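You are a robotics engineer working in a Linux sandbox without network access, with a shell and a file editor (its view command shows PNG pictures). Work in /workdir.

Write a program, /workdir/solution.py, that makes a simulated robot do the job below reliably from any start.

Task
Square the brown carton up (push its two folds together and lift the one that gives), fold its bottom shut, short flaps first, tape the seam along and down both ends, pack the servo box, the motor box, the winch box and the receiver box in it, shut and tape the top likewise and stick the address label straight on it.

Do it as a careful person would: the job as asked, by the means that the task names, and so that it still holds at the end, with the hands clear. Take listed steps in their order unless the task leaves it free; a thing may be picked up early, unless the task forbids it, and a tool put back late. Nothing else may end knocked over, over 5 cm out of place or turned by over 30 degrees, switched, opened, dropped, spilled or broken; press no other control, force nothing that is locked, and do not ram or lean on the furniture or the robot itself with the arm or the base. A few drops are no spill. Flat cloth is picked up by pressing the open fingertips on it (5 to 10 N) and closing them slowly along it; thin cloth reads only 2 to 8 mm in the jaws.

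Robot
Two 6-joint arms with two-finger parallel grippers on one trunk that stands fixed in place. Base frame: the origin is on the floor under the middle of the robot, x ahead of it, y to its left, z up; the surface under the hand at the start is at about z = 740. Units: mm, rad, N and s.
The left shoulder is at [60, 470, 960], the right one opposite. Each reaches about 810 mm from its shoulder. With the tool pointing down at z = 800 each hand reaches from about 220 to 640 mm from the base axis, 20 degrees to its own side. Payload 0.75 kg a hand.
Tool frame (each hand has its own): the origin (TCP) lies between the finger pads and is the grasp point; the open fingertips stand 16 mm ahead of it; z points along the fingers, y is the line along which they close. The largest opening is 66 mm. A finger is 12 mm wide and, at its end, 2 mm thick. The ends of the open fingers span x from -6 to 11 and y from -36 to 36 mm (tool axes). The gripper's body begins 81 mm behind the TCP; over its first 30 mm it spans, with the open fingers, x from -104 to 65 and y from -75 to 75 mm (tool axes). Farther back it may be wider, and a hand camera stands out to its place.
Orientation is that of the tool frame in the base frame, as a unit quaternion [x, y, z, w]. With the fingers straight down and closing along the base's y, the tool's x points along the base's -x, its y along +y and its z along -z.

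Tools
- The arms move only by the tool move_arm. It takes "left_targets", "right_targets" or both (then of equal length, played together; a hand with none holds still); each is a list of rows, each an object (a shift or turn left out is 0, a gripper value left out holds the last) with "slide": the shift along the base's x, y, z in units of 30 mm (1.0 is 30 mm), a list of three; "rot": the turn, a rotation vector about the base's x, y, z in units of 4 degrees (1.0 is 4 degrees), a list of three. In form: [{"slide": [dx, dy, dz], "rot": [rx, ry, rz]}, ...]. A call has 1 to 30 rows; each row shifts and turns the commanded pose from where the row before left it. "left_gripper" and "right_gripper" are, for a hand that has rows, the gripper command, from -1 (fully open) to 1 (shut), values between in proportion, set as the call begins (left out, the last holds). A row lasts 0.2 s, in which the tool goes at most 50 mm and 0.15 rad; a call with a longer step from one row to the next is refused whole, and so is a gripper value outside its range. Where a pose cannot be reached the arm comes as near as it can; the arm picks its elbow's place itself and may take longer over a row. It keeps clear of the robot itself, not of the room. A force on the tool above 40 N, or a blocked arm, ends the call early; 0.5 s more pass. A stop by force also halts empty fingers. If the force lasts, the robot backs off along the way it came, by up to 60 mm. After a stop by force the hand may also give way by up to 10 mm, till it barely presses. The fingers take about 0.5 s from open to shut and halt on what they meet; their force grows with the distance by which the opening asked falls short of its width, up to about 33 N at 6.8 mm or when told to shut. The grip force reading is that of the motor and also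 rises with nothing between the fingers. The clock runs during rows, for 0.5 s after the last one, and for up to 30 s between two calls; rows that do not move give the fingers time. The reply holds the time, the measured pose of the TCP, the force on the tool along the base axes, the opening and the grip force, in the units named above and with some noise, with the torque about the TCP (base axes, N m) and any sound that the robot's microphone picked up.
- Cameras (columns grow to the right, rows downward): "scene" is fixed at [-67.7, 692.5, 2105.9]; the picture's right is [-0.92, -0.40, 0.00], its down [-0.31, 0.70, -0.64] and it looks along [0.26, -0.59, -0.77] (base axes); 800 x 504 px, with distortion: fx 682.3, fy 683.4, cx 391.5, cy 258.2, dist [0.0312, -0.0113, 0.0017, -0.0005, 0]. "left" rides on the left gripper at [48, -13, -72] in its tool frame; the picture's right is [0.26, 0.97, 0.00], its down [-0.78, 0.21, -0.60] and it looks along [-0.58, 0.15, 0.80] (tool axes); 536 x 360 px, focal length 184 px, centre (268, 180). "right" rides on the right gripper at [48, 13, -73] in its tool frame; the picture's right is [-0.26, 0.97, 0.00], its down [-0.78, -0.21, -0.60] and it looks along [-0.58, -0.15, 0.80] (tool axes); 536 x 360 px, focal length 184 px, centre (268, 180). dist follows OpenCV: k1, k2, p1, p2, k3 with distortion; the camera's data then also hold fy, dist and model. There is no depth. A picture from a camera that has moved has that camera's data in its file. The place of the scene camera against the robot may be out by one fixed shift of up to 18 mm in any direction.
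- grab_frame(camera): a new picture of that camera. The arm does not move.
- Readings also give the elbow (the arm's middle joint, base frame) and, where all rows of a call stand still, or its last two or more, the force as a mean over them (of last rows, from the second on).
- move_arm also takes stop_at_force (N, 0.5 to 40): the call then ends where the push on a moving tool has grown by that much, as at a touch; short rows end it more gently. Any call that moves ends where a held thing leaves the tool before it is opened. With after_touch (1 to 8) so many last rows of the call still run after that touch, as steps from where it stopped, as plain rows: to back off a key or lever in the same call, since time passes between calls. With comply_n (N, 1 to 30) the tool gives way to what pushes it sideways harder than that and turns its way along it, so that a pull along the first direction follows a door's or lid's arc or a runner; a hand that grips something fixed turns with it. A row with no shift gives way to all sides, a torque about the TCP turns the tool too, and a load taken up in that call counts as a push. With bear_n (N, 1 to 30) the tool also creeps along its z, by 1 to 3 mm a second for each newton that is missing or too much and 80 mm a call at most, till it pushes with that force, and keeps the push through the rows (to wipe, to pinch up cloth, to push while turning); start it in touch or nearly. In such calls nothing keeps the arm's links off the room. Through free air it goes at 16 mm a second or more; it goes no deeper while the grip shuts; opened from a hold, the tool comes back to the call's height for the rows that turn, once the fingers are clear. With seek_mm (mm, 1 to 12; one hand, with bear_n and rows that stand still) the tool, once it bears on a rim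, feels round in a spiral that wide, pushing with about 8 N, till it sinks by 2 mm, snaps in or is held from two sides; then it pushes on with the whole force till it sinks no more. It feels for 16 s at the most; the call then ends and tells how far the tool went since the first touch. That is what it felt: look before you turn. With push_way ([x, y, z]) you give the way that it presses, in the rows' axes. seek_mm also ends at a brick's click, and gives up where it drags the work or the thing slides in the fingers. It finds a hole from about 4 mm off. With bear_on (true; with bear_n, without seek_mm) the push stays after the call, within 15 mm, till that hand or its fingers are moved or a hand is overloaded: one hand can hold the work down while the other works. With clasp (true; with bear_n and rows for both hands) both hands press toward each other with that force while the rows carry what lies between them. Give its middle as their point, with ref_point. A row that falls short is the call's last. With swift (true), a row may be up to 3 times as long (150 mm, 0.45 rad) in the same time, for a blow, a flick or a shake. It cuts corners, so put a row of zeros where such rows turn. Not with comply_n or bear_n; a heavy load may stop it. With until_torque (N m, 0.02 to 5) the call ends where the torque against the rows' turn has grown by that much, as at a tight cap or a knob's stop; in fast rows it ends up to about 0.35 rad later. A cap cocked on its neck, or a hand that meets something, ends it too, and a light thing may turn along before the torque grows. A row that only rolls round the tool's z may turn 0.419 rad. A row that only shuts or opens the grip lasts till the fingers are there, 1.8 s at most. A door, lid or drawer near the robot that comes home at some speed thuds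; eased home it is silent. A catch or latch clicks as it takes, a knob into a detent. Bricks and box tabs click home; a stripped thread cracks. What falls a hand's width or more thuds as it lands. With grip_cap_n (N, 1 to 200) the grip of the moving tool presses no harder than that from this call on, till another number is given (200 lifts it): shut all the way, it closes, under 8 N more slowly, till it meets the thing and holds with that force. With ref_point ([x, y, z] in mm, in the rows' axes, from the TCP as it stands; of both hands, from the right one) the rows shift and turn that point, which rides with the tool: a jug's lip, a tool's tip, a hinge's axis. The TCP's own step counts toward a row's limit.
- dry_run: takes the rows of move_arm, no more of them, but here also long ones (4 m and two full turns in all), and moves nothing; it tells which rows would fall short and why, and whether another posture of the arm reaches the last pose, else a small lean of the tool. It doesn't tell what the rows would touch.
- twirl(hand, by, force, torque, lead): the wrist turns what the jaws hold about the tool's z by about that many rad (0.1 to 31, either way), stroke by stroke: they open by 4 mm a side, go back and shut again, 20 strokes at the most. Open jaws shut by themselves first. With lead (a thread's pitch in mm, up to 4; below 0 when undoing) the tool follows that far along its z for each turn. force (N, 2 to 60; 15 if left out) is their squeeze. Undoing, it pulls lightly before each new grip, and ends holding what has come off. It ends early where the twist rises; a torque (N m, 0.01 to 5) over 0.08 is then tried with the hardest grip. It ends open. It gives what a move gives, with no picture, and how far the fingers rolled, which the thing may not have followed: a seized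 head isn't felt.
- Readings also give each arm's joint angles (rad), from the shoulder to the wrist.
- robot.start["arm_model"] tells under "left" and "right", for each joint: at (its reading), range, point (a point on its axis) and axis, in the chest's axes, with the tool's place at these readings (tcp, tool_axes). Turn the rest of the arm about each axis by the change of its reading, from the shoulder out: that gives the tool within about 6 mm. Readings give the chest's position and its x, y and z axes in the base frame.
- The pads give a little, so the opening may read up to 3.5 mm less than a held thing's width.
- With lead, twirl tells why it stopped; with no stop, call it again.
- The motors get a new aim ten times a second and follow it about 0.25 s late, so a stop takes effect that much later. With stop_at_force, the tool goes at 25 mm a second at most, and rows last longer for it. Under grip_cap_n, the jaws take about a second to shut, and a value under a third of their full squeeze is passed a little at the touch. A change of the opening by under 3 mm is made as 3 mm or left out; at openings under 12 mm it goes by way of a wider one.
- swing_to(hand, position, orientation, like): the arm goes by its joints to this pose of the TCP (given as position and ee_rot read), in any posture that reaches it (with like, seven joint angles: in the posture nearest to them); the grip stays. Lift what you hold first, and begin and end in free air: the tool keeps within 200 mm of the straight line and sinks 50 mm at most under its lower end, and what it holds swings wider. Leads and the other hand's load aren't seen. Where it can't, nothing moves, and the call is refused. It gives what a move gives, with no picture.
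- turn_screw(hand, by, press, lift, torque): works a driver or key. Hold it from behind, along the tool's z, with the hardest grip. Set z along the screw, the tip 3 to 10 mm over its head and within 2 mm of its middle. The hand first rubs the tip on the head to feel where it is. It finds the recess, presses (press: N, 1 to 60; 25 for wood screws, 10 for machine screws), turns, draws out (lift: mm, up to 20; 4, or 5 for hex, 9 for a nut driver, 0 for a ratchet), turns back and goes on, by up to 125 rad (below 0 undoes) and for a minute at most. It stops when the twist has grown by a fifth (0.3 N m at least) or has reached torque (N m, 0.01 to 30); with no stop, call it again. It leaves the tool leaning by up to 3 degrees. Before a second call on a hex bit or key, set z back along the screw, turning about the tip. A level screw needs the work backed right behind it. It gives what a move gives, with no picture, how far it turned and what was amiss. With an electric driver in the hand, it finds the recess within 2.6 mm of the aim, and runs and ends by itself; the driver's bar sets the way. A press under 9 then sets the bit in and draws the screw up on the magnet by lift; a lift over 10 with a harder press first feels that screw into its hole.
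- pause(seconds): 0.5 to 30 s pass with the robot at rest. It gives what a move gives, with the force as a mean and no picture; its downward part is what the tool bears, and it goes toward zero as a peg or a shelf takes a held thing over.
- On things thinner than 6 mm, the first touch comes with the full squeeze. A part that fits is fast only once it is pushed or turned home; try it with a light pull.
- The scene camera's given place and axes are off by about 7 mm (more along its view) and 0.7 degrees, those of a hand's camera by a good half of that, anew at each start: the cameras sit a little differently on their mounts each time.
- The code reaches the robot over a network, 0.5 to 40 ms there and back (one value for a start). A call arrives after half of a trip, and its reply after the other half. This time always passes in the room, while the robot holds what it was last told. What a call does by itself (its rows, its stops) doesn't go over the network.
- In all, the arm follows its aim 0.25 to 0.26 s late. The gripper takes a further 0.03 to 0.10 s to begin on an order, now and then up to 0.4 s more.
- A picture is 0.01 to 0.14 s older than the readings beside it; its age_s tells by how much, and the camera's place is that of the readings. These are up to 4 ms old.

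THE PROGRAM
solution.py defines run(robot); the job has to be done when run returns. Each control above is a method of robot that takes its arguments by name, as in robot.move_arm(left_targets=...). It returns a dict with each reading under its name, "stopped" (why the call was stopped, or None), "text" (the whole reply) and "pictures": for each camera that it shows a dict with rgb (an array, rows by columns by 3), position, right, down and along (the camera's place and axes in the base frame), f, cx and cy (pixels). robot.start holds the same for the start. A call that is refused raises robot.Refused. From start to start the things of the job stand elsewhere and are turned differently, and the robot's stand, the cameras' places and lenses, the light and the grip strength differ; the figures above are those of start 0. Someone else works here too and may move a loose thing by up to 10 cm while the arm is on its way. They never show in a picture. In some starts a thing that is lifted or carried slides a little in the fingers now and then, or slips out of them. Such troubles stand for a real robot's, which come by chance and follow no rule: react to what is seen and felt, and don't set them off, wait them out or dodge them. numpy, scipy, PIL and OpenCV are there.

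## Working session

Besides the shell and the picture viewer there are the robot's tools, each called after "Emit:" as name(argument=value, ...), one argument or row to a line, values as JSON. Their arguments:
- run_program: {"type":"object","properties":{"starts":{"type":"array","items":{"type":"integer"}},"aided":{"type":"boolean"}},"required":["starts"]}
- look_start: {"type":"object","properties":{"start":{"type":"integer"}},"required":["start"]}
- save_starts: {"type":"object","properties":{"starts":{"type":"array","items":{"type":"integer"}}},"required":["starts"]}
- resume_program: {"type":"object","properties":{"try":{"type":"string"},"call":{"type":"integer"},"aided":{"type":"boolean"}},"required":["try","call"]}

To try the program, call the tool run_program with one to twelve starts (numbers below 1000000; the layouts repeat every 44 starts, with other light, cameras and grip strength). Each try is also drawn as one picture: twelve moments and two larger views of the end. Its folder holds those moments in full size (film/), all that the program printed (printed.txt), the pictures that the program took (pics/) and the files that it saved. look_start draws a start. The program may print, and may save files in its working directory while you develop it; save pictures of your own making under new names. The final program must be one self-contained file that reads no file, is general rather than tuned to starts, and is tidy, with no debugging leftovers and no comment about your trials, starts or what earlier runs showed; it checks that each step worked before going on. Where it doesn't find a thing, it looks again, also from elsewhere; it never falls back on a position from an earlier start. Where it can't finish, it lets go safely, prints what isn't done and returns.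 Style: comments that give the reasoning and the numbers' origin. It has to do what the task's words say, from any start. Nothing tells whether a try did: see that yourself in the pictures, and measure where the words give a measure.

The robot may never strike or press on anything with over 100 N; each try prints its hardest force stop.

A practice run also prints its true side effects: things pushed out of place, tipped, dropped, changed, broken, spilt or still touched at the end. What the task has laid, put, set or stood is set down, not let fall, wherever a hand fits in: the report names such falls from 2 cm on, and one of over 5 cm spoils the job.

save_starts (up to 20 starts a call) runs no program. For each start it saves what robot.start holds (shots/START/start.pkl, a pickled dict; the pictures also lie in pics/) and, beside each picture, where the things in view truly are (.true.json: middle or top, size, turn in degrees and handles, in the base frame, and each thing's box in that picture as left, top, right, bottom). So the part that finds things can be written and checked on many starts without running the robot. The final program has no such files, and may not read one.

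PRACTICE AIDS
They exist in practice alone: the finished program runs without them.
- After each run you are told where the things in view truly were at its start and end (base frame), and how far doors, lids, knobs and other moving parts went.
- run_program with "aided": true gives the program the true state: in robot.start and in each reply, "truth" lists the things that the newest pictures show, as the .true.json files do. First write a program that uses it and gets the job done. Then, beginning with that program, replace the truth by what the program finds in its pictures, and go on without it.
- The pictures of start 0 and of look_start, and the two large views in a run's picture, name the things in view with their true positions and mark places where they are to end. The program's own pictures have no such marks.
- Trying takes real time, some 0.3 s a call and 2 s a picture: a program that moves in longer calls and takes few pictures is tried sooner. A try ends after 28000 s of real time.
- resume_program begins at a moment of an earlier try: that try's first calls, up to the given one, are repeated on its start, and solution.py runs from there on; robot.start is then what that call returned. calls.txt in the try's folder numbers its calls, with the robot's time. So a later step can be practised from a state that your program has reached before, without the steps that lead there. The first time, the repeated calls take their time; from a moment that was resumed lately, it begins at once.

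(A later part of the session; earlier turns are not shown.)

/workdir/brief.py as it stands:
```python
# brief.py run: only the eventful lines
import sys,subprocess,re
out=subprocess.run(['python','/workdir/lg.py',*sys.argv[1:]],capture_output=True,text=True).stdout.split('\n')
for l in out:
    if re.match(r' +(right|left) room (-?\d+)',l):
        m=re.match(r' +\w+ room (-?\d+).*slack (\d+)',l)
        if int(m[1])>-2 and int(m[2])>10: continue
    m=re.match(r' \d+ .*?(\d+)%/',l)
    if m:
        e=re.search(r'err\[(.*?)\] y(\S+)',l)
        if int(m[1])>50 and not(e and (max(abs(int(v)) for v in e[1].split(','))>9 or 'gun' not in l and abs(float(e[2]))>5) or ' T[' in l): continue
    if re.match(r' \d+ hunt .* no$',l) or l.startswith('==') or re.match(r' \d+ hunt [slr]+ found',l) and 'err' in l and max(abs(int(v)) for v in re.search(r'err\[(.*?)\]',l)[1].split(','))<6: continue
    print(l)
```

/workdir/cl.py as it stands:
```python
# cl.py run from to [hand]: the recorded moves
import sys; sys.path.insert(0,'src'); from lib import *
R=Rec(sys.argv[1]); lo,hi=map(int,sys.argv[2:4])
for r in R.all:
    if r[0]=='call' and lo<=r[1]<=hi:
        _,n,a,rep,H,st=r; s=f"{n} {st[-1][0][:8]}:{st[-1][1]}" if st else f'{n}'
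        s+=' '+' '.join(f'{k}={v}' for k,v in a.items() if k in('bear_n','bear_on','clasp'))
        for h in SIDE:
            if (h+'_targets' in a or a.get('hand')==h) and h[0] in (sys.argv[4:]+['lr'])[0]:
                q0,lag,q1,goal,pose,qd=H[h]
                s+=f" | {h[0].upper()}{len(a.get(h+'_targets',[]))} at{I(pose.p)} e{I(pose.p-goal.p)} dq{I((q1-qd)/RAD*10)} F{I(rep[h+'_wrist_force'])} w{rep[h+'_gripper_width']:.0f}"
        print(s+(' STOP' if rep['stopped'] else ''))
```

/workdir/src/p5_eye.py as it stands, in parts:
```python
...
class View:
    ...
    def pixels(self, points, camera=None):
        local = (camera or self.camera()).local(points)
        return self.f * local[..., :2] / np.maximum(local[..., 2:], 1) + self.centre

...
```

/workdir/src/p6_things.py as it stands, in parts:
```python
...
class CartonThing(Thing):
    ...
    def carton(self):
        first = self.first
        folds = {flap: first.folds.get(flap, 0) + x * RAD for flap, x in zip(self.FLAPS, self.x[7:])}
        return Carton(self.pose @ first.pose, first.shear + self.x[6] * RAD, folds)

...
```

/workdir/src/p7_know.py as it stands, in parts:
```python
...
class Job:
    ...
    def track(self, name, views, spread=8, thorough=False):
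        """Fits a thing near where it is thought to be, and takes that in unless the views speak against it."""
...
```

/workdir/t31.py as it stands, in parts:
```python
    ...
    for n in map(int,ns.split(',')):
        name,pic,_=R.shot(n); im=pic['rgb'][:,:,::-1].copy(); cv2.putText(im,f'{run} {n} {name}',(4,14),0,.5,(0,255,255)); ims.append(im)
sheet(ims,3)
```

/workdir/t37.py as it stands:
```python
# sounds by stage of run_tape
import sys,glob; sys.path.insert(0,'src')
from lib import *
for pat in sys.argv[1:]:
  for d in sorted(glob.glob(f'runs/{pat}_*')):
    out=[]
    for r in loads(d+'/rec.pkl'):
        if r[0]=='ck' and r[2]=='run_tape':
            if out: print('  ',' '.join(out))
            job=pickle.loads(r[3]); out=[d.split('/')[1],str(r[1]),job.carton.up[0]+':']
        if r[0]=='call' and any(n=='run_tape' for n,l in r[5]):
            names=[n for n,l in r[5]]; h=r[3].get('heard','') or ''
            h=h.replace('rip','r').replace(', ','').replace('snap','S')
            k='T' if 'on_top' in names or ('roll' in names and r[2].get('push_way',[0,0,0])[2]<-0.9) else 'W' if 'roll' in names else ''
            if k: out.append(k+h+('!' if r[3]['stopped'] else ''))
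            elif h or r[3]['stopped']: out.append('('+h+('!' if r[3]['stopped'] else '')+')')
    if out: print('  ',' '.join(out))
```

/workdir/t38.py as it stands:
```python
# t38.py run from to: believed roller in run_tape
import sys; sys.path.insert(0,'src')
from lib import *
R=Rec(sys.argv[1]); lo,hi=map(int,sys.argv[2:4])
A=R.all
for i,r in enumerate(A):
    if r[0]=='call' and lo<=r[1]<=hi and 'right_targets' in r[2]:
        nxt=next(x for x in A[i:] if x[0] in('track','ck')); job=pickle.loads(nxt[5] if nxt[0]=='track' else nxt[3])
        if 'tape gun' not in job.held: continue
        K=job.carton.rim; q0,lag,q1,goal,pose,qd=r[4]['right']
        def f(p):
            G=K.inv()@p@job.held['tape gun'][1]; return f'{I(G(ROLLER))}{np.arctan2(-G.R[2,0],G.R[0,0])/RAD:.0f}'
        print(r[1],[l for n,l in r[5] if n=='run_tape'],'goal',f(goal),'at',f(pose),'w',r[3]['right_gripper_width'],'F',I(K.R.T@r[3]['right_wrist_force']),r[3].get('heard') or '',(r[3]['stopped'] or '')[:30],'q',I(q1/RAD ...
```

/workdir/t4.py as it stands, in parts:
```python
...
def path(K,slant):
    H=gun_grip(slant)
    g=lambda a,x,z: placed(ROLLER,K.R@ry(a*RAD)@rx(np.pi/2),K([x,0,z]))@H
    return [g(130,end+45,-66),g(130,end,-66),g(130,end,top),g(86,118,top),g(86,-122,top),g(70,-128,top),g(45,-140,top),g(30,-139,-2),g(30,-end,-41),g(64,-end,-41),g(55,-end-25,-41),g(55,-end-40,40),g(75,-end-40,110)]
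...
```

Emit:
run_program(
  starts=[51,60,61,45],
  aided=true,
)

```text
start 51: the program ran to its end; ended at 1481 s after 1021 calls; force stops 0; side effects: none; picture: runs/126_start51/film.png
truly, at the start (base frame, mm): brown carton middle [442.0, -161.0, 742.0], turned -93.0 degrees; servo box middle [386.0, 157.0, 765.0], turned -91.0 degrees; brown carton inside top [397.0, -158.0, 828.0], turned -93.0 degrees; motor box middle [383.0, 57.0, 769.0], turned -91.0 degrees; winch box middle [479.0, 154.0, 767.0], turned -91.0 degrees; receiver box middle [477.0, 55.0, 761.0], turned -91.0 degrees; address label middle [630.0, 86.0, 815.0], turned -91.0 degrees; goods board middle [431.0, 106.0, 744.0], turned -91.0 degrees; brown carton back bottom flap middle [338.0, -325.0, 752.0], turned to 0.0 degrees (shut 90.0, open 0.0); brown carton front bottom flap middle [348.0, -155.0, 742.0], turned to 0.0 degrees (shut 90.0, open 0.0); brown carton left bottom flap middle [354.0, -121.0, 749.0], turned to 0.0 degrees (shut 90.0, open 0.0); brown carton back wall middle [431.0, -331.0, 752.0], turned to 178.0 degrees (shut 90.0, open 0.0); brown carton left wall middle [444.0, -126.0, 749.0], turned to 2.0 degrees (shut 90.0, open 0.0); brown carton right bottom flap middle [340.0, -360.0, 745.0], turned to -0.0 degrees (shut 90.0, open 0.0); brown carton right wall middle [429.0, -366.0, 745.0], turned to 2.0 degrees (shut 90.0, open 0.0); brown carton back top flap middle [525.0, -336.0, 752.0], turned to 0.0 degrees (shut 90.0, open 0.0)
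truly, at the end (base frame, mm): brown carton middle [485.0, -89.0, 792.0], turned -38.0 degrees; address label middle [460.0, -126.0, 845.0], turned -126.0 degrees; red tape gun middle [536.0, -549.0, 769.0], turned 7.0 degrees; brown carton back wall middle [384.0, -230.0, 792.0], turned to 91.8 degrees (shut 90.0, open 0.0); brown carton back top flap middle [410.0, -196.0, 843.0], turned to 89.8 degrees (shut 90.0, open 0.0); brown carton right top flap middle [496.0, -209.0, 839.0], turned to 89.9 degrees (shut 90.0, open 0.0); brown carton right wall middle [531.0, -234.0, 792.0], turned to 88.2 degrees (shut 90.0, open 0.0)
truly, parts that move: brown carton back bottom flap turns from 90 (shut) to 0 (open) degrees: 0 at the start, -15.2 to 90.3 on the way, 90 at the end; brown carton front bottom flap turns from 90 (shut) to 0 (open) degrees: 0 at the start, -1.6 to 90.3 on the way, 90 at the end; brown carton left bottom flap turns from 90 (shut) to 0 (open) degrees: 0 at the start, -31.2 to 98.4 on the way, 89.7 at the end; brown carton back wall turns from 90 (shut) to 0 (open) degrees: 178 at the start, 45 to 178 on the way, 91.8 at the end; brown carton left wall turns from 90 (shut) to 0 (open) degrees: 2 at the start, 2 to 112 on the way, 88.2 at the end; brown carton right bottom flap turns from 90 (shut) to 0 (open) degrees: -0 at the start, -1.2 to 103.9 on the way, 89.7 at the end; brown carton right wall turns from 90 (shut) to 0 (open) degrees: 2 at the start, 2 to 135 on the way, 88.2 at the end; brown carton back top flap turns from 90 (shut) to 0 (open) degrees: 0 at the start, 0 to 90.3 on the way, 89.8 at the end
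DONE

start 60: the program ran to its end; ended at 1313 s after 965 calls; force stops 0; side effects: none; picture: runs/126_start60/film.png
truly, at the start (base frame, mm): brown carton middle [395.0, -48.0, 742.0], turned -90.0 degrees; servo box middle [285.0, 250.0, 765.0], turned -94.0 degrees; brown carton inside top [350.0, -48.0, 828.0], turned -90.0 degrees; motor box middle [278.0, 150.0, 769.0], turned -94.0 degrees; winch box middle [379.0, 244.0, 767.0], turned -94.0 degrees; receiver box middle [372.0, 144.0, 761.0], turned -94.0 degrees; address label middle [519.0, 182.0, 815.0], turned -90.0 degrees; goods board middle [328.0, 197.0, 744.0], turned -94.0 degrees; label feeder middle [545.0, 182.0, 777.0], turned -90.0 degrees; brown carton left bottom flap middle [305.0, -13.0, 749.0], turned to 0.0 degrees (shut 90.0, open 0.0); brown carton left wall middle [395.0, -13.0, 749.0], turned to 2.0 degrees (shut 90.0, open 0.0); brown carton front bottom flap middle [301.0, -48.0, 742.0], turned to 0.0 degrees (shut 90.0, open 0.0); brown carton left top flap middle [485.0, -13.0, 749.0], turned to 0.0 degrees (shut 90.0, open 0.0); brown carton back bottom flap middle [301.0, -218.0, 752.0], turned to 0.0 degrees (shut 90.0, open 0.0); brown carton back wall middle [395.0, -218.0, 752.0], turned to 178.0 degrees (shut 90.0, open 0.0); brown carton front top flap middle [489.0, -48.0, 742.0], turned to 0.0 degrees (shut 90.0, open 0.0)
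truly, at the end (base frame, mm): brown carton middle [400.0, -59.0, 792.0], turned -37.0 degrees; address label middle [372.0, -96.0, 845.0], turned -127.0 degrees; red tape gun middle [424.0, -406.0, 769.0], turned 12.0 degrees; brown carton right top flap middle [410.0, -177.0, 839.0], turned to 89.9 degrees (shut 90.0, open 0.0); brown carton back top flap middle [322.0, -164.0, 843.0], turned to 89.8 degrees (shut 90.0, open 0.0); brown carton back wall middle [296.0, -199.0, 792.0], turned to 90.9 degrees (shut 90.0, open 0.0)
truly, parts that move: brown carton left bottom flap turns from 90 (shut) to 0 (open) degrees: 0 at the start, -30.6 to 99.8 on the way, 89.7 at the end; brown carton left wall turns from 90 (shut) to 0 (open) degrees: 2 at the start, 2 to 135 on the way, 89.1 at the end; brown carton front bottom flap turns from 90 (shut) to 0 (open) degrees: 0 at the start, -2.5 to 90.3 on the way, 89.9 at the end; brown carton left top flap turns from 90 (shut) to 0 (open) degrees: 0 at the start, 0 to 91.1 on the way, 89.9 at the end; brown carton back bottom flap turns from 90 (shut) to 0 (open) degrees: 0 at the start, -16 to 90.3 on the way, 90 at the end; brown carton back wall turns from 90 (shut) to 0 (open) degrees: 178 at the start, 45 to 178 on the way, 90.9 at the end; brown carton front top flap turns from 90 (shut) to 0 (open) degrees: 0 at the start, -17.6 to 90.3 on the way, 90.2 at the end; brown carton back top flap turns from 90 (shut) to 0 (open) degrees: 0 at the start, 0 to 90.3 on the way, 89.8 at the end
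DONE

start 61: the program ran to its end; ended at 1511 s after 819 calls; force stops 1, the hardest at 41 N; side effects: none; picture: runs/126_start61/film.png
truly, at the start (base frame, mm): brown carton middle [465.0, -215.0, 742.0], turned -79.0 degrees; servo box middle [389.0, 111.0, 765.0], turned -93.0 degrees; brown carton inside top [421.0, -224.0, 828.0], turned -79.0 degrees; motor box middle [384.0, 11.0, 769.0], turned -93.0 degrees; winch box middle [483.0, 107.0, 767.0], turned -93.0 degrees; receiver box middle [478.0, 7.0, 761.0], turned -93.0 degrees; address label middle [619.0, 32.0, 815.0], turned -90.0 degrees; goods board middle [434.0, 59.0, 744.0], turned -93.0 degrees; brown carton left bottom flap middle [370.0, -198.0, 749.0], turned to 0.0 degrees (shut 90.0, open 0.0); brown carton front bottom flap middle [373.0, -233.0, 742.0], turned to 0.0 degrees (shut 90.0, open 0.0); brown carton left wall middle [458.0, -181.0, 749.0], turned to 2.0 degrees (shut 90.0, open 0.0); label feeder middle [645.0, 32.0, 777.0], turned -90.0 degrees; brown carton back bottom flap middle [406.0, -400.0, 752.0], turned to 0.0 degrees (shut 90.0, open 0.0); brown carton left top flap middle [546.0, -163.0, 749.0], turned to 0.0 degrees (shut 90.0, open 0.0); brown carton front top flap middle [557.0, -197.0, 742.0], turned to 0.0 degrees (shut 90.0, open 0.0); brown carton back wall middle [498.0, -382.0, 752.0], turned to 178.0 degrees (shut 90.0, open 0.0)
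truly, at the end (base frame, mm): brown carton middle [430.0, -277.0, 792.0], turned -7.0 degrees; servo box middle [480.0, -370.0, 763.0], turned 173.0 degrees; brown carton inside top [419.0, -364.0, 748.0], turned -7.0 degrees; motor box middle [388.0, 11.0, 769.0], turned -94.0 degrees; winch box middle [483.0, 107.0, 767.0], turned -93.0 degrees; receiver box middle [435.0, 30.0, 761.0], turned -93.0 degrees; address label middle [619.0, 32.0, 815.0], turned -90.0 degrees; brown carton back top flap middle [414.0, -449.0, 886.0], turned to 1.1 degrees (shut 90.0, open 0.0); brown carton front top flap middle [430.0, -276.0, 886.0], turned to -1.5 degrees (shut 90.0, open 0.0); brown carton left top flap middle [301.0, -349.0, 882.0], turned to -0.0 degrees (shut 90.0, open 0.0); brown carton right top flap middle [535.0, -378.0, 882.0], turned to 10.8 degrees (shut 90.0, open 0.0); brown carton back wall middle [414.0, -450.0, 793.0], turned to 92.0 degrees (shut 90.0, open 0.0); brown carton left wall middle [301.0, -349.0, 793.0], turned to 88.0 degrees (shut 90.0, open 0.0); brown carton right wall middle [543.0, -379.0, 793.0], turned to 88.0 degrees (shut 90.0, open 0.0); brown carton back bottom flap middle [420.0, -408.0, 742.0], turned to 89.9 degrees (shut 90.0, open 0.0); brown carton left bottom flap middle [344.0, -353.0, 746.0], turned to 89.7 degrees (shut 90.0, open 0.0)
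truly, parts that move: brown carton left bottom flap turns from 90 (shut) to 0 (open) degrees: 0 at the start, -37.8 to 97.8 on the way, 89.7 at the end; brown carton front bottom flap turns from 90 (shut) to 0 (open) degrees: 0 at the start, -1.5 to 90.3 on the way, 90 at the end; brown carton left wall turns from 90 (shut) to 0 (open) degrees: 2 at the start, 2 to 135 on the way, 88 at the end; brown carton back bottom flap turns from 90 (shut) to 0 (open) degrees: 0 at the start, -14.5 to 90.3 on the way, 89.9 at the end; brown carton left top flap turns from 90 (shut) to 0 (open) degrees: 0 at the start, 0 to 0 on the way, -0 at the end; brown carton front top flap turns from 90 (shut) to 0 (open) degrees: 0 at the start, -14.7 to 1.5 on the way, -1.5 at the end; brown carton back wall turns from 90 (shut) to 0 (open) degrees: 178 at the start, 45 to 178 on the way, 92 at the end; brown carton right bottom flap turns from 90 (shut) to 0 (open) degrees: -0 at the start, -3 to 105.6 on the way, 89.7 at the end
FAILED Abort('too many troubles')

start 45: the program ran to its end; ended at 1204 s after 889 calls; force stops 0; side effects: none; picture: runs/126_start45/film.png
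truly, at the start (base frame, mm): brown carton middle [395.0, -148.0, 742.0], turned -90.0 degrees; servo box middle [289.0, 159.0, 765.0], turned -96.0 degrees; brown carton inside top [350.0, -148.0, 828.0], turned -90.0 degrees; motor box middle [279.0, 59.0, 769.0], turned -96.0 degrees; winch box middle [382.0, 149.0, 767.0], turned -96.0 degrees; receiver box middle [372.0, 50.0, 761.0], turned -96.0 degrees; address label middle [519.0, 82.0, 815.0], turned -90.0 degrees; brown carton left wall middle [395.0, -113.0, 749.0], turned to 2.0 degrees (shut 90.0, open 0.0); brown carton front bottom flap middle [301.0, -148.0, 742.0], turned to 0.0 degrees (shut 90.0, open 0.0); brown carton back wall middle [395.0, -318.0, 752.0], turned to 178.0 degrees (shut 90.0, open 0.0); brown carton left bottom flap middle [305.0, -113.0, 749.0], turned to 0.0 degrees (shut 90.0, open 0.0); brown carton back bottom flap middle [301.0, -318.0, 752.0], turned to 0.0 degrees (shut 90.0, open 0.0); brown carton front top flap middle [489.0, -148.0, 742.0], turned to 0.0 degrees (shut 90.0, open 0.0); brown carton left top flap middle [485.0, -113.0, 749.0], turned to 0.0 degrees (shut 90.0, open 0.0); brown carton back top flap middle [489.0, -318.0, 752.0], turned to 0.0 degrees (shut 90.0, open 0.0); goods board middle [331.0, 104.0, 744.0], turned -96.0 degrees
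truly, at the end (base frame, mm): brown carton middle [409.0, -93.0, 792.0], turned -39.0 degrees; address label middle [383.0, -127.0, 845.0], turned -128.0 degrees; red tape gun middle [469.0, -519.0, 769.0], turned 8.0 degrees; brown carton right top flap middle [416.0, -211.0, 839.0], turned to 89.9 degrees (shut 90.0, open 0.0); brown carton back top flap middle [328.0, -196.0, 843.0], turned to 89.8 degrees (shut 90.0, open 0.0); brown carton back wall middle [301.0, -229.0, 792.0], turned to 90.4 degrees (shut 90.0, open 0.0); brown carton right wall middle [450.0, -237.0, 792.0], turned to 89.6 degrees (shut 90.0, open 0.0)
truly, parts that move: brown carton left wall turns from 90 (shut) to 0 (open) degrees: 2 at the start, 2 to 115.8 on the way, 89.6 at the end; brown carton front bottom flap turns from 90 (shut) to 0 (open) degrees: 0 at the start, -1.7 to 90.3 on the way, 90 at the end; brown carton back wall turns from 90 (shut) to 0 (open) degrees: 178 at the start, 45 to 178 on the way, 90.4 at the end; brown carton left bottom flap turns from 90 (shut) to 0 (open) degrees: 0 at the start, -31.4 to 99.6 on the way, 89.7 at the end; brown carton back bottom flap turns from 90 (shut) to 0 (open) degrees: 0 at the start, -15.1 to 90.3 on the way, 90 at the end; brown carton front top flap turns from 90 (shut) to 0 (open) degrees: 0 at the start, -17.3 to 90.3 on the way, 90.2 at the end; brown carton left top flap turns from 90 (shut) to 0 (open) degrees: 0 at the start, 0 to 90 on the way, 89.9 at the end; brown carton back top flap turns from 90 (shut) to 0 (open) degrees: 0 at the start, 0 to 90.3 on the way, 89.8 at the end
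DONE
```

```bash
cd /workdir && python3 t37.py 126 && python3 brief.py 126 | cut -c1-170 | head -120
```

```text
   126_start45 253 b: W W Wr Wr Wr Tr Tr Tr Tr Trr Tr W Wr Wr Wr WS
   126_start45 721 t: Wr Wr WrSr Wrr W Tr Tr Tr Tr Trr Tr W Wr Wr WrSr WS
   126_start51 246 b: W W Wr Wr Wr Tr Tr Tr Tr Trr Tr W W Wr W Wr WS
   126_start51 854 t: Wr Wr WrSr Wr Wr Tr Tr Tr Tr Trr Tr W W Wr Wr Wr WSrS
   126_start60 263 b: W W Wr Wr Wr T Tr Tr Tr Trr Tr W W Wr W Wr WS
   126_start60 797 t: Wr Wr WrSr Wr Wrr T Tr Tr Tr Trr Tr W W Wr Wr Wr WSr (S)
   126_start61 253 b: W W W Wr W (Sr) T Tr Tr Tr Trr Tr W Wr W Wr WS
   126_start61 403 b: W W W Wr W Tr Tr Tr Tr Trr Tr W W Wr W W WS
##### 126_start45
gauge [-6,-2,0]  maxerr 4
40 crack_carton 21 0; 67 open_carton; 100 tip_up bottom [352,-187]
 116 slr 382/98%/1.6 b[345,-193,876] y10 W76 | err[-12,5,-3] y-6 W0 T[-1. -0.1 0.1]
 119 slr 382/98%/1.6 b[344,-194,876] y10 W76 | err[-12,4,-3] y-6 W1 T[-1. -0.1 0.1]
119 shift_carton [352,-165]; 137 square_up [352,-165]; 137 draw_square [352,-165]; 158 crease_short; 172 fold_shorts; 186 fold_first_long; 203 fold_second_long
218 hold_seam; 231 take_gun
253 run_tape
>>258 r 259 r 260 r 274 r 275 r 276 r 277 r 286 rr 287 r
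>>300 r 301 r 302 r 303 snap
315 put_gun_back
337 check_tape
351 slide_shut [366,-169]  0; 364 lay_down [381,-169]; 397 tip_up top [331,-317]
415 pack_box servo box; 445 pack_box servo box
484 pack_box motor box
524 pack_box winch box; 551 pack_box winch box
586 pack_box receiver box
620 shift_carton [352,-165]; 636 fold_shorts; 651 fold_first_long; 672 fold_second_long; 687 hold_seam; 702 take_gun
721 run_tape
>>725 r 726 r 727 rsnapr 728 rr
>>743 r 744 r 745 r 746 r 753 rr 754 r 768 r 769 r 770 rsnapr 771 snap
785 put_gun_back
808 check_tape
824 take_label; 839 stick_label
 846 loose rs 156/96%/2.0 [354,-115,948] y-38 held[-9,0,7] | err[-34,24,37] y-0
860 press_on
The label lies 2 mm from the middle of its flap and 0 degrees from straight.
DONE 25 min cpu 107
##### 126_start51
gauge [-3,1,0] b maxerr 2
40 crack_carton 21 0; 67 open_carton
96 tip_up bottom [425,-184]
 112 slr 348/90%/1.8 b[422,-191,876] y10 W76 | err[-6,7,-3] y-3 W0 T[-1. -0.1 0. ]
 115 slr 346/89%/1.8 b[422,-192,876] y10 W77 | err[-7,6,-3] y-2 W0 T[-1. -0.1 0. ]
115 shift_carton [425,-165]; 128 square_up [425,-165]; 128 draw_square [425,-165]; 148 crease_short; 163 fold_shorts; 179 fold_first_long; 192 fold_second_long
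207 hold_seam; 223 take_gun
246 run_tape
>>253 r 254 r 255 r
>>271 r 272 r 273 r 274 r 283 rr 284 r
>>297 r 299 r 300 snap
313 put_gun_back
334 check_tape
348 slide_shut [455,-166]  0; 364 lay_down [470,-166]; 399 tip_up top [430,-314]
423 pack_box servo box; 455 pack_box servo box
>>471 stopped in row 6 (right hand): the held thing left the tool L[-1,1,-1] R[5,6,3]
  !!471 pack_box: Trouble('the right arm met something on its way') line [979, 954]
Once more, as the right arm met something on its way.
 476 servo s 8/0%/11.9! [431,-122,756] y0 | err[30,12,0] y-11
 479 servo sr 13/0%/11.9! [431,-122,756] y0 | err[30,12,0] y-11
 481 servo srl 35/11%/7.6! [431,-122,756] y0 | err[30,12,0] y-11
 481 hunt servo srl found [401,-135,756] y12 | err[0,-1,0] y1
481 pack_box servo box
518 pack_box motor box
  !!534 pack_box: Trouble('the motor box has slid in the jaws') line [979, 953, 914]
Once more, as the motor box has slid in the jaws.
535 put_box_back motor box
 555 hunt motor srlr found [381,65,769] y0 | err[-2,-1,0] y2
 559 hunt motor srlrlr found [380,65,769] y-1 | err[-2,-1,0] y1
 561 hunt motor srlrlrl found [381,65,769] y0 | err[-2,-1,0] y2
561 pack_box motor box
 601 hunt winch slrlrl found [474,165,767] y-6 | err[-3,0,0] y2
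 603 hunt winch slrlrlr found [474,165,767] y-6 | err[-3,0,0] y2
605 pack_box winch box; 629 pack_box winch box
667 pack_box receiver box
700 shift_carton [425,-165]; 717 fold_shorts; 734 fold_first_long
750 fold_second_long; 764 hold_seam
Once more, as a flap has not stayed down.
787 fold_first_long; 802 fold_second_long; 817 hold_seam; 832 take_gun
854 run_tape
>>861 r 862 r 863 rsnapr 864 r 865 r
>>879 r 880 r 881 r 882 r 891 rr 892 r 905 r 906 r 907 r 908 snaprsnap
916 put_gun_back
938 check_tape
954 take_label; 968 stick_label
 976 loose rs 110/87%/2.4 [434,-113,949] y-38 held[-7,0,6] | err[-35,23,37] y0
991 press_on
The label lies 2 mm from the middle of its flap and 1 degrees from straight.
DONE 31 min cpu 155
##### 126_start60
gauge [2,0,0] bo maxerr 2
41 crack_carton 21 0
 85 hunt gun sr found [424,-429,769] y1 | err[-2,1,0] y-1
85 open_carton; 115 tip_up bottom [352,-137]
133 shift_carton [352,-137]; 148 square_up [352,-137]; 148 draw_square [352,-137]; 167 crease_short; 183 fold_shorts; 198 fold_first_long; 212 fold_second_long
228 hold_seam; 241 take_gun
263 run_tape
>>269 r 270 r 271 r
>>287 r 288 r 289 r 300 rr 301 r
>>316 r 318 r 319 snap
332 put_gun_back
353 check_tape
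371 slide_shut [370,-107]  0; 387 lay_down [385,-107]; 423 tip_up top [335,-202]
444 pack_box servo box; 468 pack_box servo box
508 pack_box motor box; 535 pack_box motor box
573 pack_box winch box; 596 pack_box winch box
634 pack_box receiver box; 661 pack_box receiver box
699 shift_carton [352,-137]; 715 fold_shorts
729 fold_first_long
744 fold_second_long; 760 hold_seam; 776 take_gun
797 run_tape
>>802 r 803 r 804 rsnapr 805 r 806 rr 822 r 823 r 824 r 834 rr 835 r
>>850 r 851 r 852 r 853 snapr 857 snap
864 put_gun_back
883 check_tape
902 take_label; 913 stick_label
 920 loose rs 128/96%/2.2 [351,-81,949] y-37 held[0,0,1] | err[-35,24,38] y0
937 press_on
The label lies 2 mm from the middle of its flap and 1 degrees from straight.
DONE 27 min cpu 112
##### 126_start61
gauge [1,4,0] bo maxerr 4
42 crack_carton 21 0; 73 open_carton
 102 hunt receiver slr found [436,29,761] y-4 | err[0,0,0] y0
102 tip_up bottom [425,-227]
 118 slr 353/95%/1.6 b[417,-234,876] y10 W77 | err[-12,3,-3] y-7 W0 T[-1. -0.1 0.1]
 121 slr 347/94%/1.6 b[416,-235,876] y10 W77 | err[-13,3,-3] y-7 W1 T[-1. -0.1 0.1]
121 shift_carton [425,-205]; 138 square_up [425,-205]; 138 draw_square [425,-205]; 157 crease_short; 170 fold_shorts; 185 fold_first_long; 200 fold_second_long
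216 hold_seam; 229 take_gun
253 run_tape
>>260 r 270 snapr 281 r 282 r 283 r 297 rr 298 r 312 r 314 r 315 snap
```

```bash
cd /workdir && python3 brief.py 126 | cut -c1-190 | sed -n '121,200p'; python3 t38.py 126/61 253 283 | cut -c1-120
```

```text
328 put_gun_back
351 check_tape; 369 hold_seam; 381 take_gun
403 run_tape
>>411 r
>>427 r 428 r 429 r 430 r 439 rr 440 r 454 r 457 snap
469 put_gun_back
489 check_tape
504 slide_shut [455,-209]  0; 519 lay_down [470,-209]
553 tip_up top [430,-357]
571 pack_box servo box; 595 pack_box servo box
631 pack_box motor box
>>645 stopped in row 1 (right hand): the force on the tool passed its limit at 41 N (the readings are L[-1,0,-2] R[-3,-4,5]
 649 motor slr 65/29%/4.1! [392,19,834] y-2 held[-2,0,6] | err[4,4,65] y2
 657 motor slr 51/0%/6.0! [408,-358,973] y84 held[-2,0,6] | err[19,-373,204] y88
 665 motor slr 38/0%/12.0! [373,-352,768] y83 | err[-15,-367,-1] y87
 668 motor slrr 65/0%/9.7! [373,-352,768] y83 | err[-15,-367,-1] y87
 670 motor slrrl 65/0%/9.7! [373,-352,768] y83 | err[-15,-367,-1] y87
 672 motor slrrlr 90/0%/9.3! [373,-352,768] y83 | err[-15,-367,-1] y87
 672 motor slrrlr 90/0%/9.3! [373,-352,768] y83 | err[-15,-367,-1] y87
 674 motor slrrlrr 116/0%/9.0! [373,-352,768] y83 | err[-15,-367,-1] y87
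 677 motor slrrlrrl 116/0%/9.0! [373,-352,768] y83 | err[-15,-367,-1] y87
Once more, as the motor box is not to be seen.
 685 motor sr 8/0%/12.0! [373,-352,768] y83 | err[-15,-367,-1] y87
 687 motor srr 8/0%/12.0! [373,-352,768] y83 | err[-15,-367,-1] y87
 690 motor srrl 13/0%/12.0! [373,-352,768] y83 | err[-15,-367,-1] y87
 692 motor srrlr 34/0%/10.4! [373,-352,768] y83
 692 motor srrlr 34/0%/10.4! [373,-352,768] y83
 694 motor srrlrr 61/0%/9.6! [373,-352,768] y83
 697 motor srrlrrl 61/0%/9.6! [373,-352,768] y83 | err[-15,-367,-1] y87
Once more, as the motor box is not to be seen.
 705 motor sr 7/0%/12.0! [373,-352,768] y83 | err[-15,-367,-1] y87
 707 motor srr 7/0%/12.0! [373,-352,768] y83 | err[-15,-367,-1] y87
 710 motor srrl 12/0%/12.0! [373,-352,768] y83 | err[-15,-367,-1] y87
 712 motor srrlr 35/0%/10.3! [373,-352,768] y83
 712 motor srrlr 35/0%/10.3! [373,-352,768] y83
 714 motor srrlrr 62/0%/9.7! [373,-352,768] y83
 717 motor srrlrrl 62/0%/9.7! [373,-352,768] y83 | err[-15,-367,-1] y87
Once more, as the motor box is not to be seen.
 725 motor sr 8/0%/12.0! [373,-352,768] y83 | err[-15,-367,-1] y87
 727 motor srr 31/0%/10.3! [373,-352,768] y83 | err[-15,-367,-1] y87
 730 motor srrl 36/0%/10.3! [373,-352,768] y83 | err[-15,-367,-1] y87
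 732 motor srrlr 59/0%/9.2! [373,-352,768] y83
 732 motor srrlr 59/0%/9.2! [373,-352,768] y83
 734 motor srrlrr 86/0%/8.7! [373,-352,768] y83
 737 motor srrlrrl 86/0%/8.7! [373,-352,768] y83 | err[-15,-367,-1] y87
Once more, as the motor box is not to be seen.
 745 motor sr 8/0%/12.0! [373,-352,768] y83 | err[-15,-367,-1] y87
 747 motor srr 31/0%/10.7! [373,-352,768] y83 | err[-15,-367,-1] y87
 750 motor srrl 36/0%/10.7! [373,-352,768] y83 | err[-15,-367,-1] y87
 752 motor srrlr 59/0%/9.6! [373,-352,768] y83
 752 motor srrlr 59/0%/9.6! [373,-352,768] y83
 754 motor srrlrr 84/0%/8.9! [373,-352,768] y83
 757 motor srrlrrl 84/0%/8.9! [373,-352,768] y83 | err[-15,-367,-1] y87
Once more, as the motor box is not to be seen.
 765 motor sr 7/0%/12.0! [373,-352,768] y83 | err[-15,-367,-1] y87
 767 motor srr 7/0%/12.0! [373,-352,768] y83 | err[-15,-367,-1] y87
 770 motor srrl 12/0%/12.0! [373,-352,768] y83 | err[-15,-367,-1] y87
 772 motor srrlr 34/0%/9.8! [373,-352,768] y83
 772 motor srrlr 34/0%/9.8! [373,-352,768] y83
 774 motor srrlrr 62/0%/9.2! [373,-352,768] y83
 777 motor srrlrrl 62/0%/9.2! [373,-352,768] y83 | err[-15,-367,-1] y87
Once more, as the motor box is not to be seen.
 785 motor sr 5/0%/10.4! [373,-352,768] y83 | err[-15,-367,-1] y87
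 787 motor srr 29/0%/9.5! [373,-352,768] y83 | err[-15,-367,-1] y87
 790 motor srrl 34/0%/9.5! [373,-352,768] y83 | err[-15,-367,-1] y87
 792 motor srrlr 58/0%/9.3! [373,-352,768] y83
 792 motor srrlr 58/0%/9.3! [373,-352,768] y83
 794 motor srrlrr 84/0%/9.0! [373,-352,768] y83
 797 motor srrlrrl 84/0%/9.0! [373,-352,768] y83 | err[-15,-367,-1] y87
Once more, as the motor box is not to be seen.
 805 motor sr 8/0%/12.0! [373,-352,768] y83 | err[-15,-367,-1] y87
 807 motor srr 31/0%/10.3! [373,-352,768] y83 | err[-15,-367,-1] y87
 810 motor srrl 36/0%/10.3! [373,-352,768] y83 | err[-15,-367,-1] y87
 812 motor srrlr 58/0%/9.6! [373,-352,768] y83
 812 motor srrlr 58/0%/9.6! [373,-352,768] y83
 814 motor srrlrr 86/0%/9.1! [373,-352,768] y83
 817 motor srrlrrl 86/0%/9.1! [373,-352,768] y83 | err[-15,-367,-1] y87
Once more, as the motor box is not to be seen.
FAILED Abort('too many troubles') 30 min cpu 343

254 [637] goal [150,0,-66]128 at [147,-1,-77]130 w 21.8 F [12,8,-12]   q [-6,39,96,-58,-70,74]
255 [637] goal [150,0,-66]128 at [150,1,-65]128 w 21.8 F [0,-1,-12]   q [-6,37,96,-58,-70,74]
256 [637] goal [139,0,-66]128 at [141,0,-66]128 w 21.8 F [13,6,-13]   q [-5,36,98,-58,-70,72]
257 [641] goal [103,0,-29]141 at [115,-2,-33]139 w 24.9 F [16,6,-12]   q [-5,33,102,-56,-67,81]
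258 [641] goal [99,2,-29]141 at [111,0,-33]139 w 25.7 F [16,6,-11]   q [-5,32,103,-55,-67,81]
259 [641] goal [98,2,1]141 at [107,2,-5]139 w 26.0 F [4,-2,-12]   q [-4,29,102,-57,-64,85]
260 [641] goal [98,1,29]141 at [107,0,23]139 w 26.0 F [3,-1,-12] rip  q [-4,25,101,-59,-62,89]
261 [641] goal [98,1,49]141 at [106,1,43]139 w 26.0 F [4,-1,-12]   q [-4,23,100,-60,-61,92]
262 [643] goal [142,0,10]126 at [134,0,27]127 w 22.0 F [-11,-5,-2]   q [-5,25,96,-63,-65,84]
263 [643] goal [142,0,10]126 at [144,1,13]125 w 22.0 F [1,1,-2]   q [-5,26,96,-62,-65,81]
264 [643] goal [142,0,10]126 at [143,0,9]126 w 22.0 F [1,0,0]   q [-5,26,96,-62,-64,81]
265 [643] goal [139,0,29]116 at [138,1,23]116 w 21.8 F [13,8,-8]   q [-3,20,99,-63,-63,74]
266 [643] goal [139,0,29]116 at [138,0,28]116 w 21.8 F [9,8,-8]   q [-3,20,99,-63,-63,74]
267 [646] goal [105,0,24]86 at [102,1,36]86 w 21.8 F [11,9,-7]   q [6,3,116,-59,-61,42]
268 [646] goal [105,0,24]86 at [104,-2,29]86 w 21.8 F [4,2,-1]   q [7,2,117,-58,-60,40]
269 [646] goal [105,0,24]86 at [106,-1,29]86 w 21.8 F [-9,-8,-2]   q [7,3,117,-58,-60,39]
270 [646] goal [105,0,25]86 at [105,2,29]86 w 21.8 F [-8,-6,2] snap, rip  q [7,3,117,-57,-61,39]
271 [646] goal [105,0,24]86 at [106,2,29]86 w 21.8 F [3,0,7]   q [7,3,117,-57,-61,39]
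275 [648] goal [105,0,18]86 at [102,0,14]87 w 21.8 F [1,-1,0]   q [7,2,116,-61,-58,44]
276 [648] goal [105,0,18]86 at [102,-2,14]87 w 21.8 F [1,1,-4]   q [7,2,116,-62,-57,44]
277 [648] goal [105,0,18]86 at [108,-2,14]86 w 21.8 F [3,4,-3]   q [7,2,116,-62,-57,43]
278 [648] goal [105,0,18]86 at [106,-2,14]86 w 21.8 F [1,2,-7]   q [7,2,116,-62,-57,43]
279 [648] goal [105,0,18]86 at [104,0,16]86 w 21.8 F [1,0,-7]   q [7,2,116,-62,-58,43]
280 [650] goal [105,0,12]86 at [104,3,14]86 w 21.8 F [0,-1,5]   q [7,2,117,-59,-59,41]
281 [650] goal [65,-3,12]86 at [67,2,14]85 w 21.8 F [8,6,5] rip  q [12,-3,123,-54,-57,35]
282 [656] goal [20,-4,12]86 at [24,0,14]85 w 21.8 F [7,6,7] rip  q [18,-8,129,-47,-53,29]
283 [656] goal [-20,-4,12]86 at [-18,1,13]86 w 21.8 F [7,8,7] rip  q [26,-11,133,-38,-49,23]
```

View /workdir/runs/126_start61/film.png

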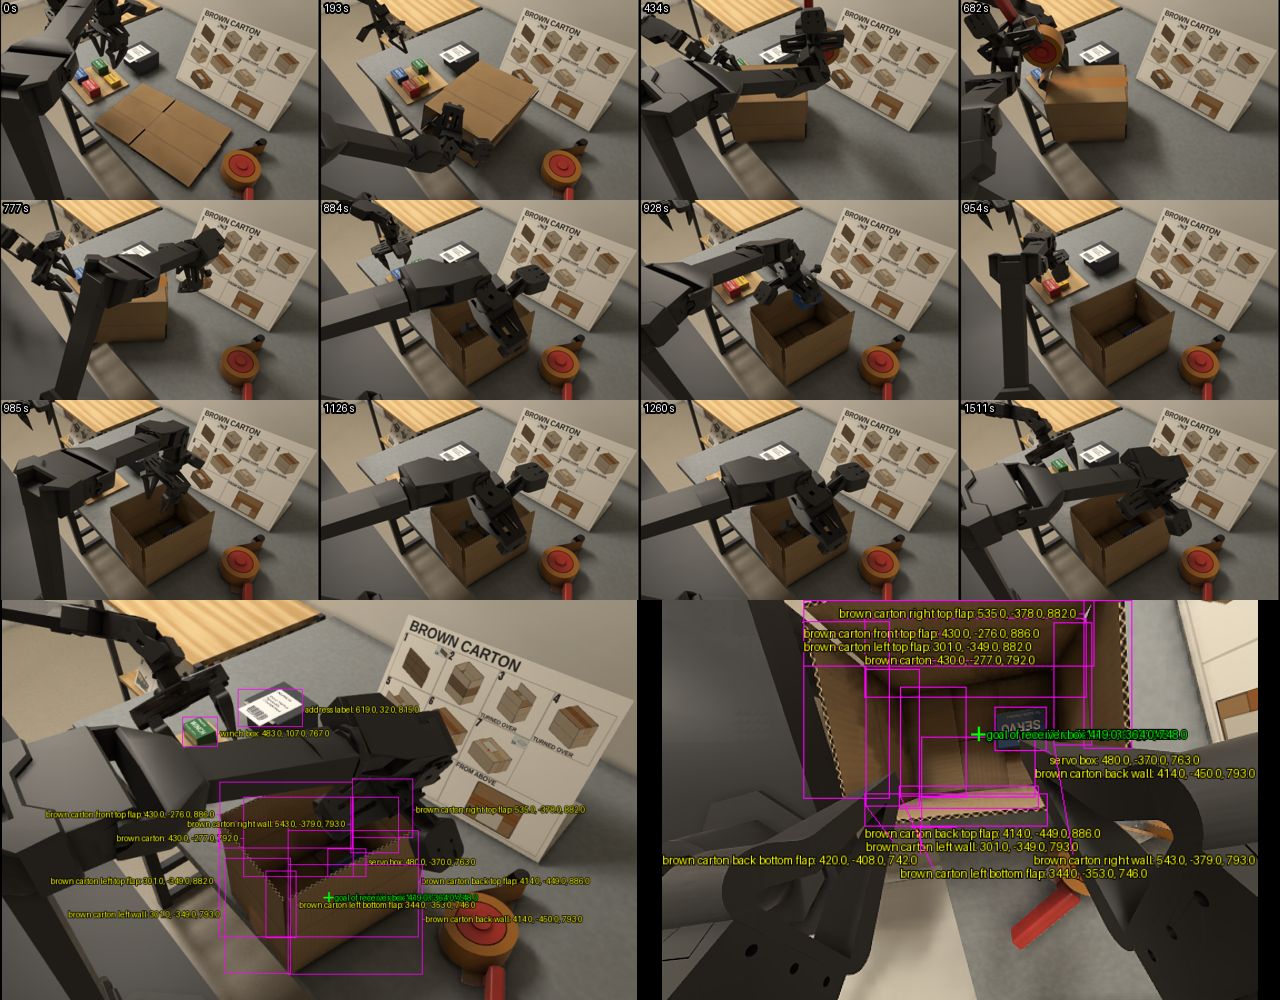

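```bash
cd /workdir && python3 cl.py 126_start61 636 650 | cut -c1-150; python3 lg.py 126/61 628 650 -a | cut -c1-150; python3 lg.py 126/61 351 369 -a | cut -c1-60; cat > t53.py <<'EOF'
# rectified views of the start wall and top from given shots
import sys; sys.path.insert(0,'src'); from lib import *
rows=[]
for a in sys.argv[1:]:
    run,ns=a.split(':'); R=Rec(run)
    for n in map(int,ns.split(',')):
        job,name,views=R.at(n); job.track('carton',views,3); v=views[0]; K=job.carton.rim
        s=np.arange(-70,110,0.4); y=np.arange(-45,45,0.4); S,Yy=np.meshgrid(s,y)
        P=np.stack([np.where(S<0,123,123-S),Yy,np.where(S<0,3+S,3)],-1); px=v.pixels(K(P)).astype('f4')
        rgb=v.image@np.linalg.inv(CHANNELS).T; im=np.clip(rgb*140,0,255)[:,:,::-1].astype('u1').copy()
        o=cv2.remap(im,px[...,0],px[...,1],cv2.INTER_LINEAR)
        for t in range(-60,110,20): cv2.line(o,(int((t+70)/.4),0),(int((t+70)/.4),12),(0,255,255)); cv2.putText(o,str(t),(int((t+70)/.4)-8,24),0,.35,(0,255,255))
        cv2.putText(o,f'{run} {n}',(4,215),0,.45,(0,255,0)); rows.append(o)
rows+=[rows[0]*0]*(-len(rows)%3); cv2.imwrite('v/a.png',np.vstack([np.hstack(rows[i:i+3]) for i in range(0,len(rows),3)]))
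EOF
python3 lg.py 122/61 391 410 -a | cut -c1-40;  python3 lg.py 122/60 355 375 -a | cut -c1-40; python3 lg.py 126/45 337 350 -a | cut -c1-40
```

```text
636 carry_bo:945  | R1 at[386,15,830] e[0,0,0] dq[0,1,-1,1,0,1] F[-1,-2,-7] w66
640 carry_bo:946  | R6 at[390,18,788] e[4,4,13] dq[-2,-9,-6,4,2,-2] F[1,1,14] w66
641 carry_bo:946  | R1 at[390,18,787] e[5,4,12] dq[-1,-9,-6,-2,0,1] F[1,0,18] w66
642 carry_bo:946  | R1 at[390,19,787] e[4,5,12] dq[0,-9,-5,-2,-2,1] F[2,0,28] w66
643 carry_bo:946  | R1 at[390,20,787] e[4,5,12] dq[0,-9,-5,0,-3,-2] F[3,4,32] w66
644 carry_bo:946  | R1 at[390,19,787] e[4,4,12] dq[-1,-9,-5,1,-1,-6] F[-10,-14,33] w66
645 carry_bo:947  | R3 at[389,19,788] e[3,4,13] dq[-1,-9,-8,4,6,-6] F[-3,-4,5] w48 STOP
646 carry_bo:952  | R5 at[392,19,840] e[7,4,10] dq[-1,-4,-9,-3,-6,-5] F[-1,0,-7] w49
650 carry_bo:954  | R18 at[411,-355,988] e[3,2,9] dq[-3,4,-23,10,20,-2] F[14,3,2] w49
##### 126_start61
 628 slr 289/94%/1.6 t[423,-359,794] y83 W88 rt12 | err[1,1,2] y0 W0
== 628 stage 5
 631 motor slr 27/89%/3.7 [386,15,769] y-3 | err[0,0,0] y0
631 pack_box motor box
 639 motor slr 93/94%/1.8 [386,14,769] y-3 | err[0,-1,0] y0
>>645 stopped in row 1 (right hand): the force on the tool passed its limit at 41 N (the readings are L[-1,0,-2] R[-3,-4,5]
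 649 motor slr 65/29%/4.1! [392,19,834] y-2 held[-2,0,6] | err[4,4,65] y2
     right room 5 (173, 15, -180) slack 142 q5 1.6
##### 126_start61
 351 sl 196/84%/1.7 b[416,-203,876] y53 W87 fb84 lb87 bb86 r
351 check_tape
 355 l 92/100%/1.9 b[414,-203,876] y52 W87 fb90 lb90 bb90 rb
 357 l 116/97%/1.8 b[415,-201,876] y52 W88 fb90 lb90 bb90 rb
 360 r 98/100%/1.9 b[416,-205,876] y52 W88 fb90 lb90 bb90 rb
 362 r 140/94%/1.8 b[418,-204,876] y52 W88 fb90 lb90 bb90 rb
 364 l 101/92%/2.0 b[415,-203,876] y51 W88 fb90 lb90 bb90 rb
 366 r 95/97%/2.0 b[418,-204,876] y52 W88 fb90 lb90 bb90 rb9
 369 slr 246/94%/1.5 b[417,-203,876] y52 W88 fb90 lb90 bb90 
369 hold_seam
##### 122_start61
 391 sl 198/83%/1.8 b[415,-201,876] y53 
391 check_tape
 395 l 93/78%/1.9 b[414,-203,876] y52 W8
 397 l 100/100%/2.0 b[414,-201,876] y51 
 400 r 100/97%/1.9 b[418,-204,876] y52 W
 402 r 139/94%/1.7 b[419,-205,876] y52 W
 404 l 103/92%/2.0 b[416,-203,876] y51 W
 406 r 100/95%/2.0 b[419,-205,876] y52 W
 409 slr 251/93%/1.5 b[418,-203,876] y52
409 hold_seam
##### 122_start60
 355 l 73/96%/1.9 b[347,-137,876] y52 W8
 358 r 114/95%/1.9 b[346,-136,876] y53 W
 360 r 159/90%/1.7 b[347,-138,876] y53 W
 362 l 72/97%/1.9 b[347,-139,876] y52 W8
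 364 r 103/93%/1.9 b[347,-139,876] y53 W
 367 slr 248/93%/1.3 b[347,-138,876] y53
367 hold_seam
 373 slr 272/96%/1.3 b[347,-137,876] y53
##### 126_start45
 337 slr 296/93%/1.5 b[351,-162,876] y52
337 check_tape
 340 l 112/79%/1.8 b[351,-161,876] y52 W
 342 l 126/98%/1.7 b[349,-161,876] y52 W
 345 r 96/97%/1.9 b[349,-162,876] y52 W8
 348 slr 372/96%/1.2 b[349,-162,876] y52
== 348 stage 3
```

```bash
cd /workdir && python3 t53.py 126/61:360,366 122/61:400,406 122/60:358 126/45:345 2>&1 | tail -3
```

```text
(no output)
```

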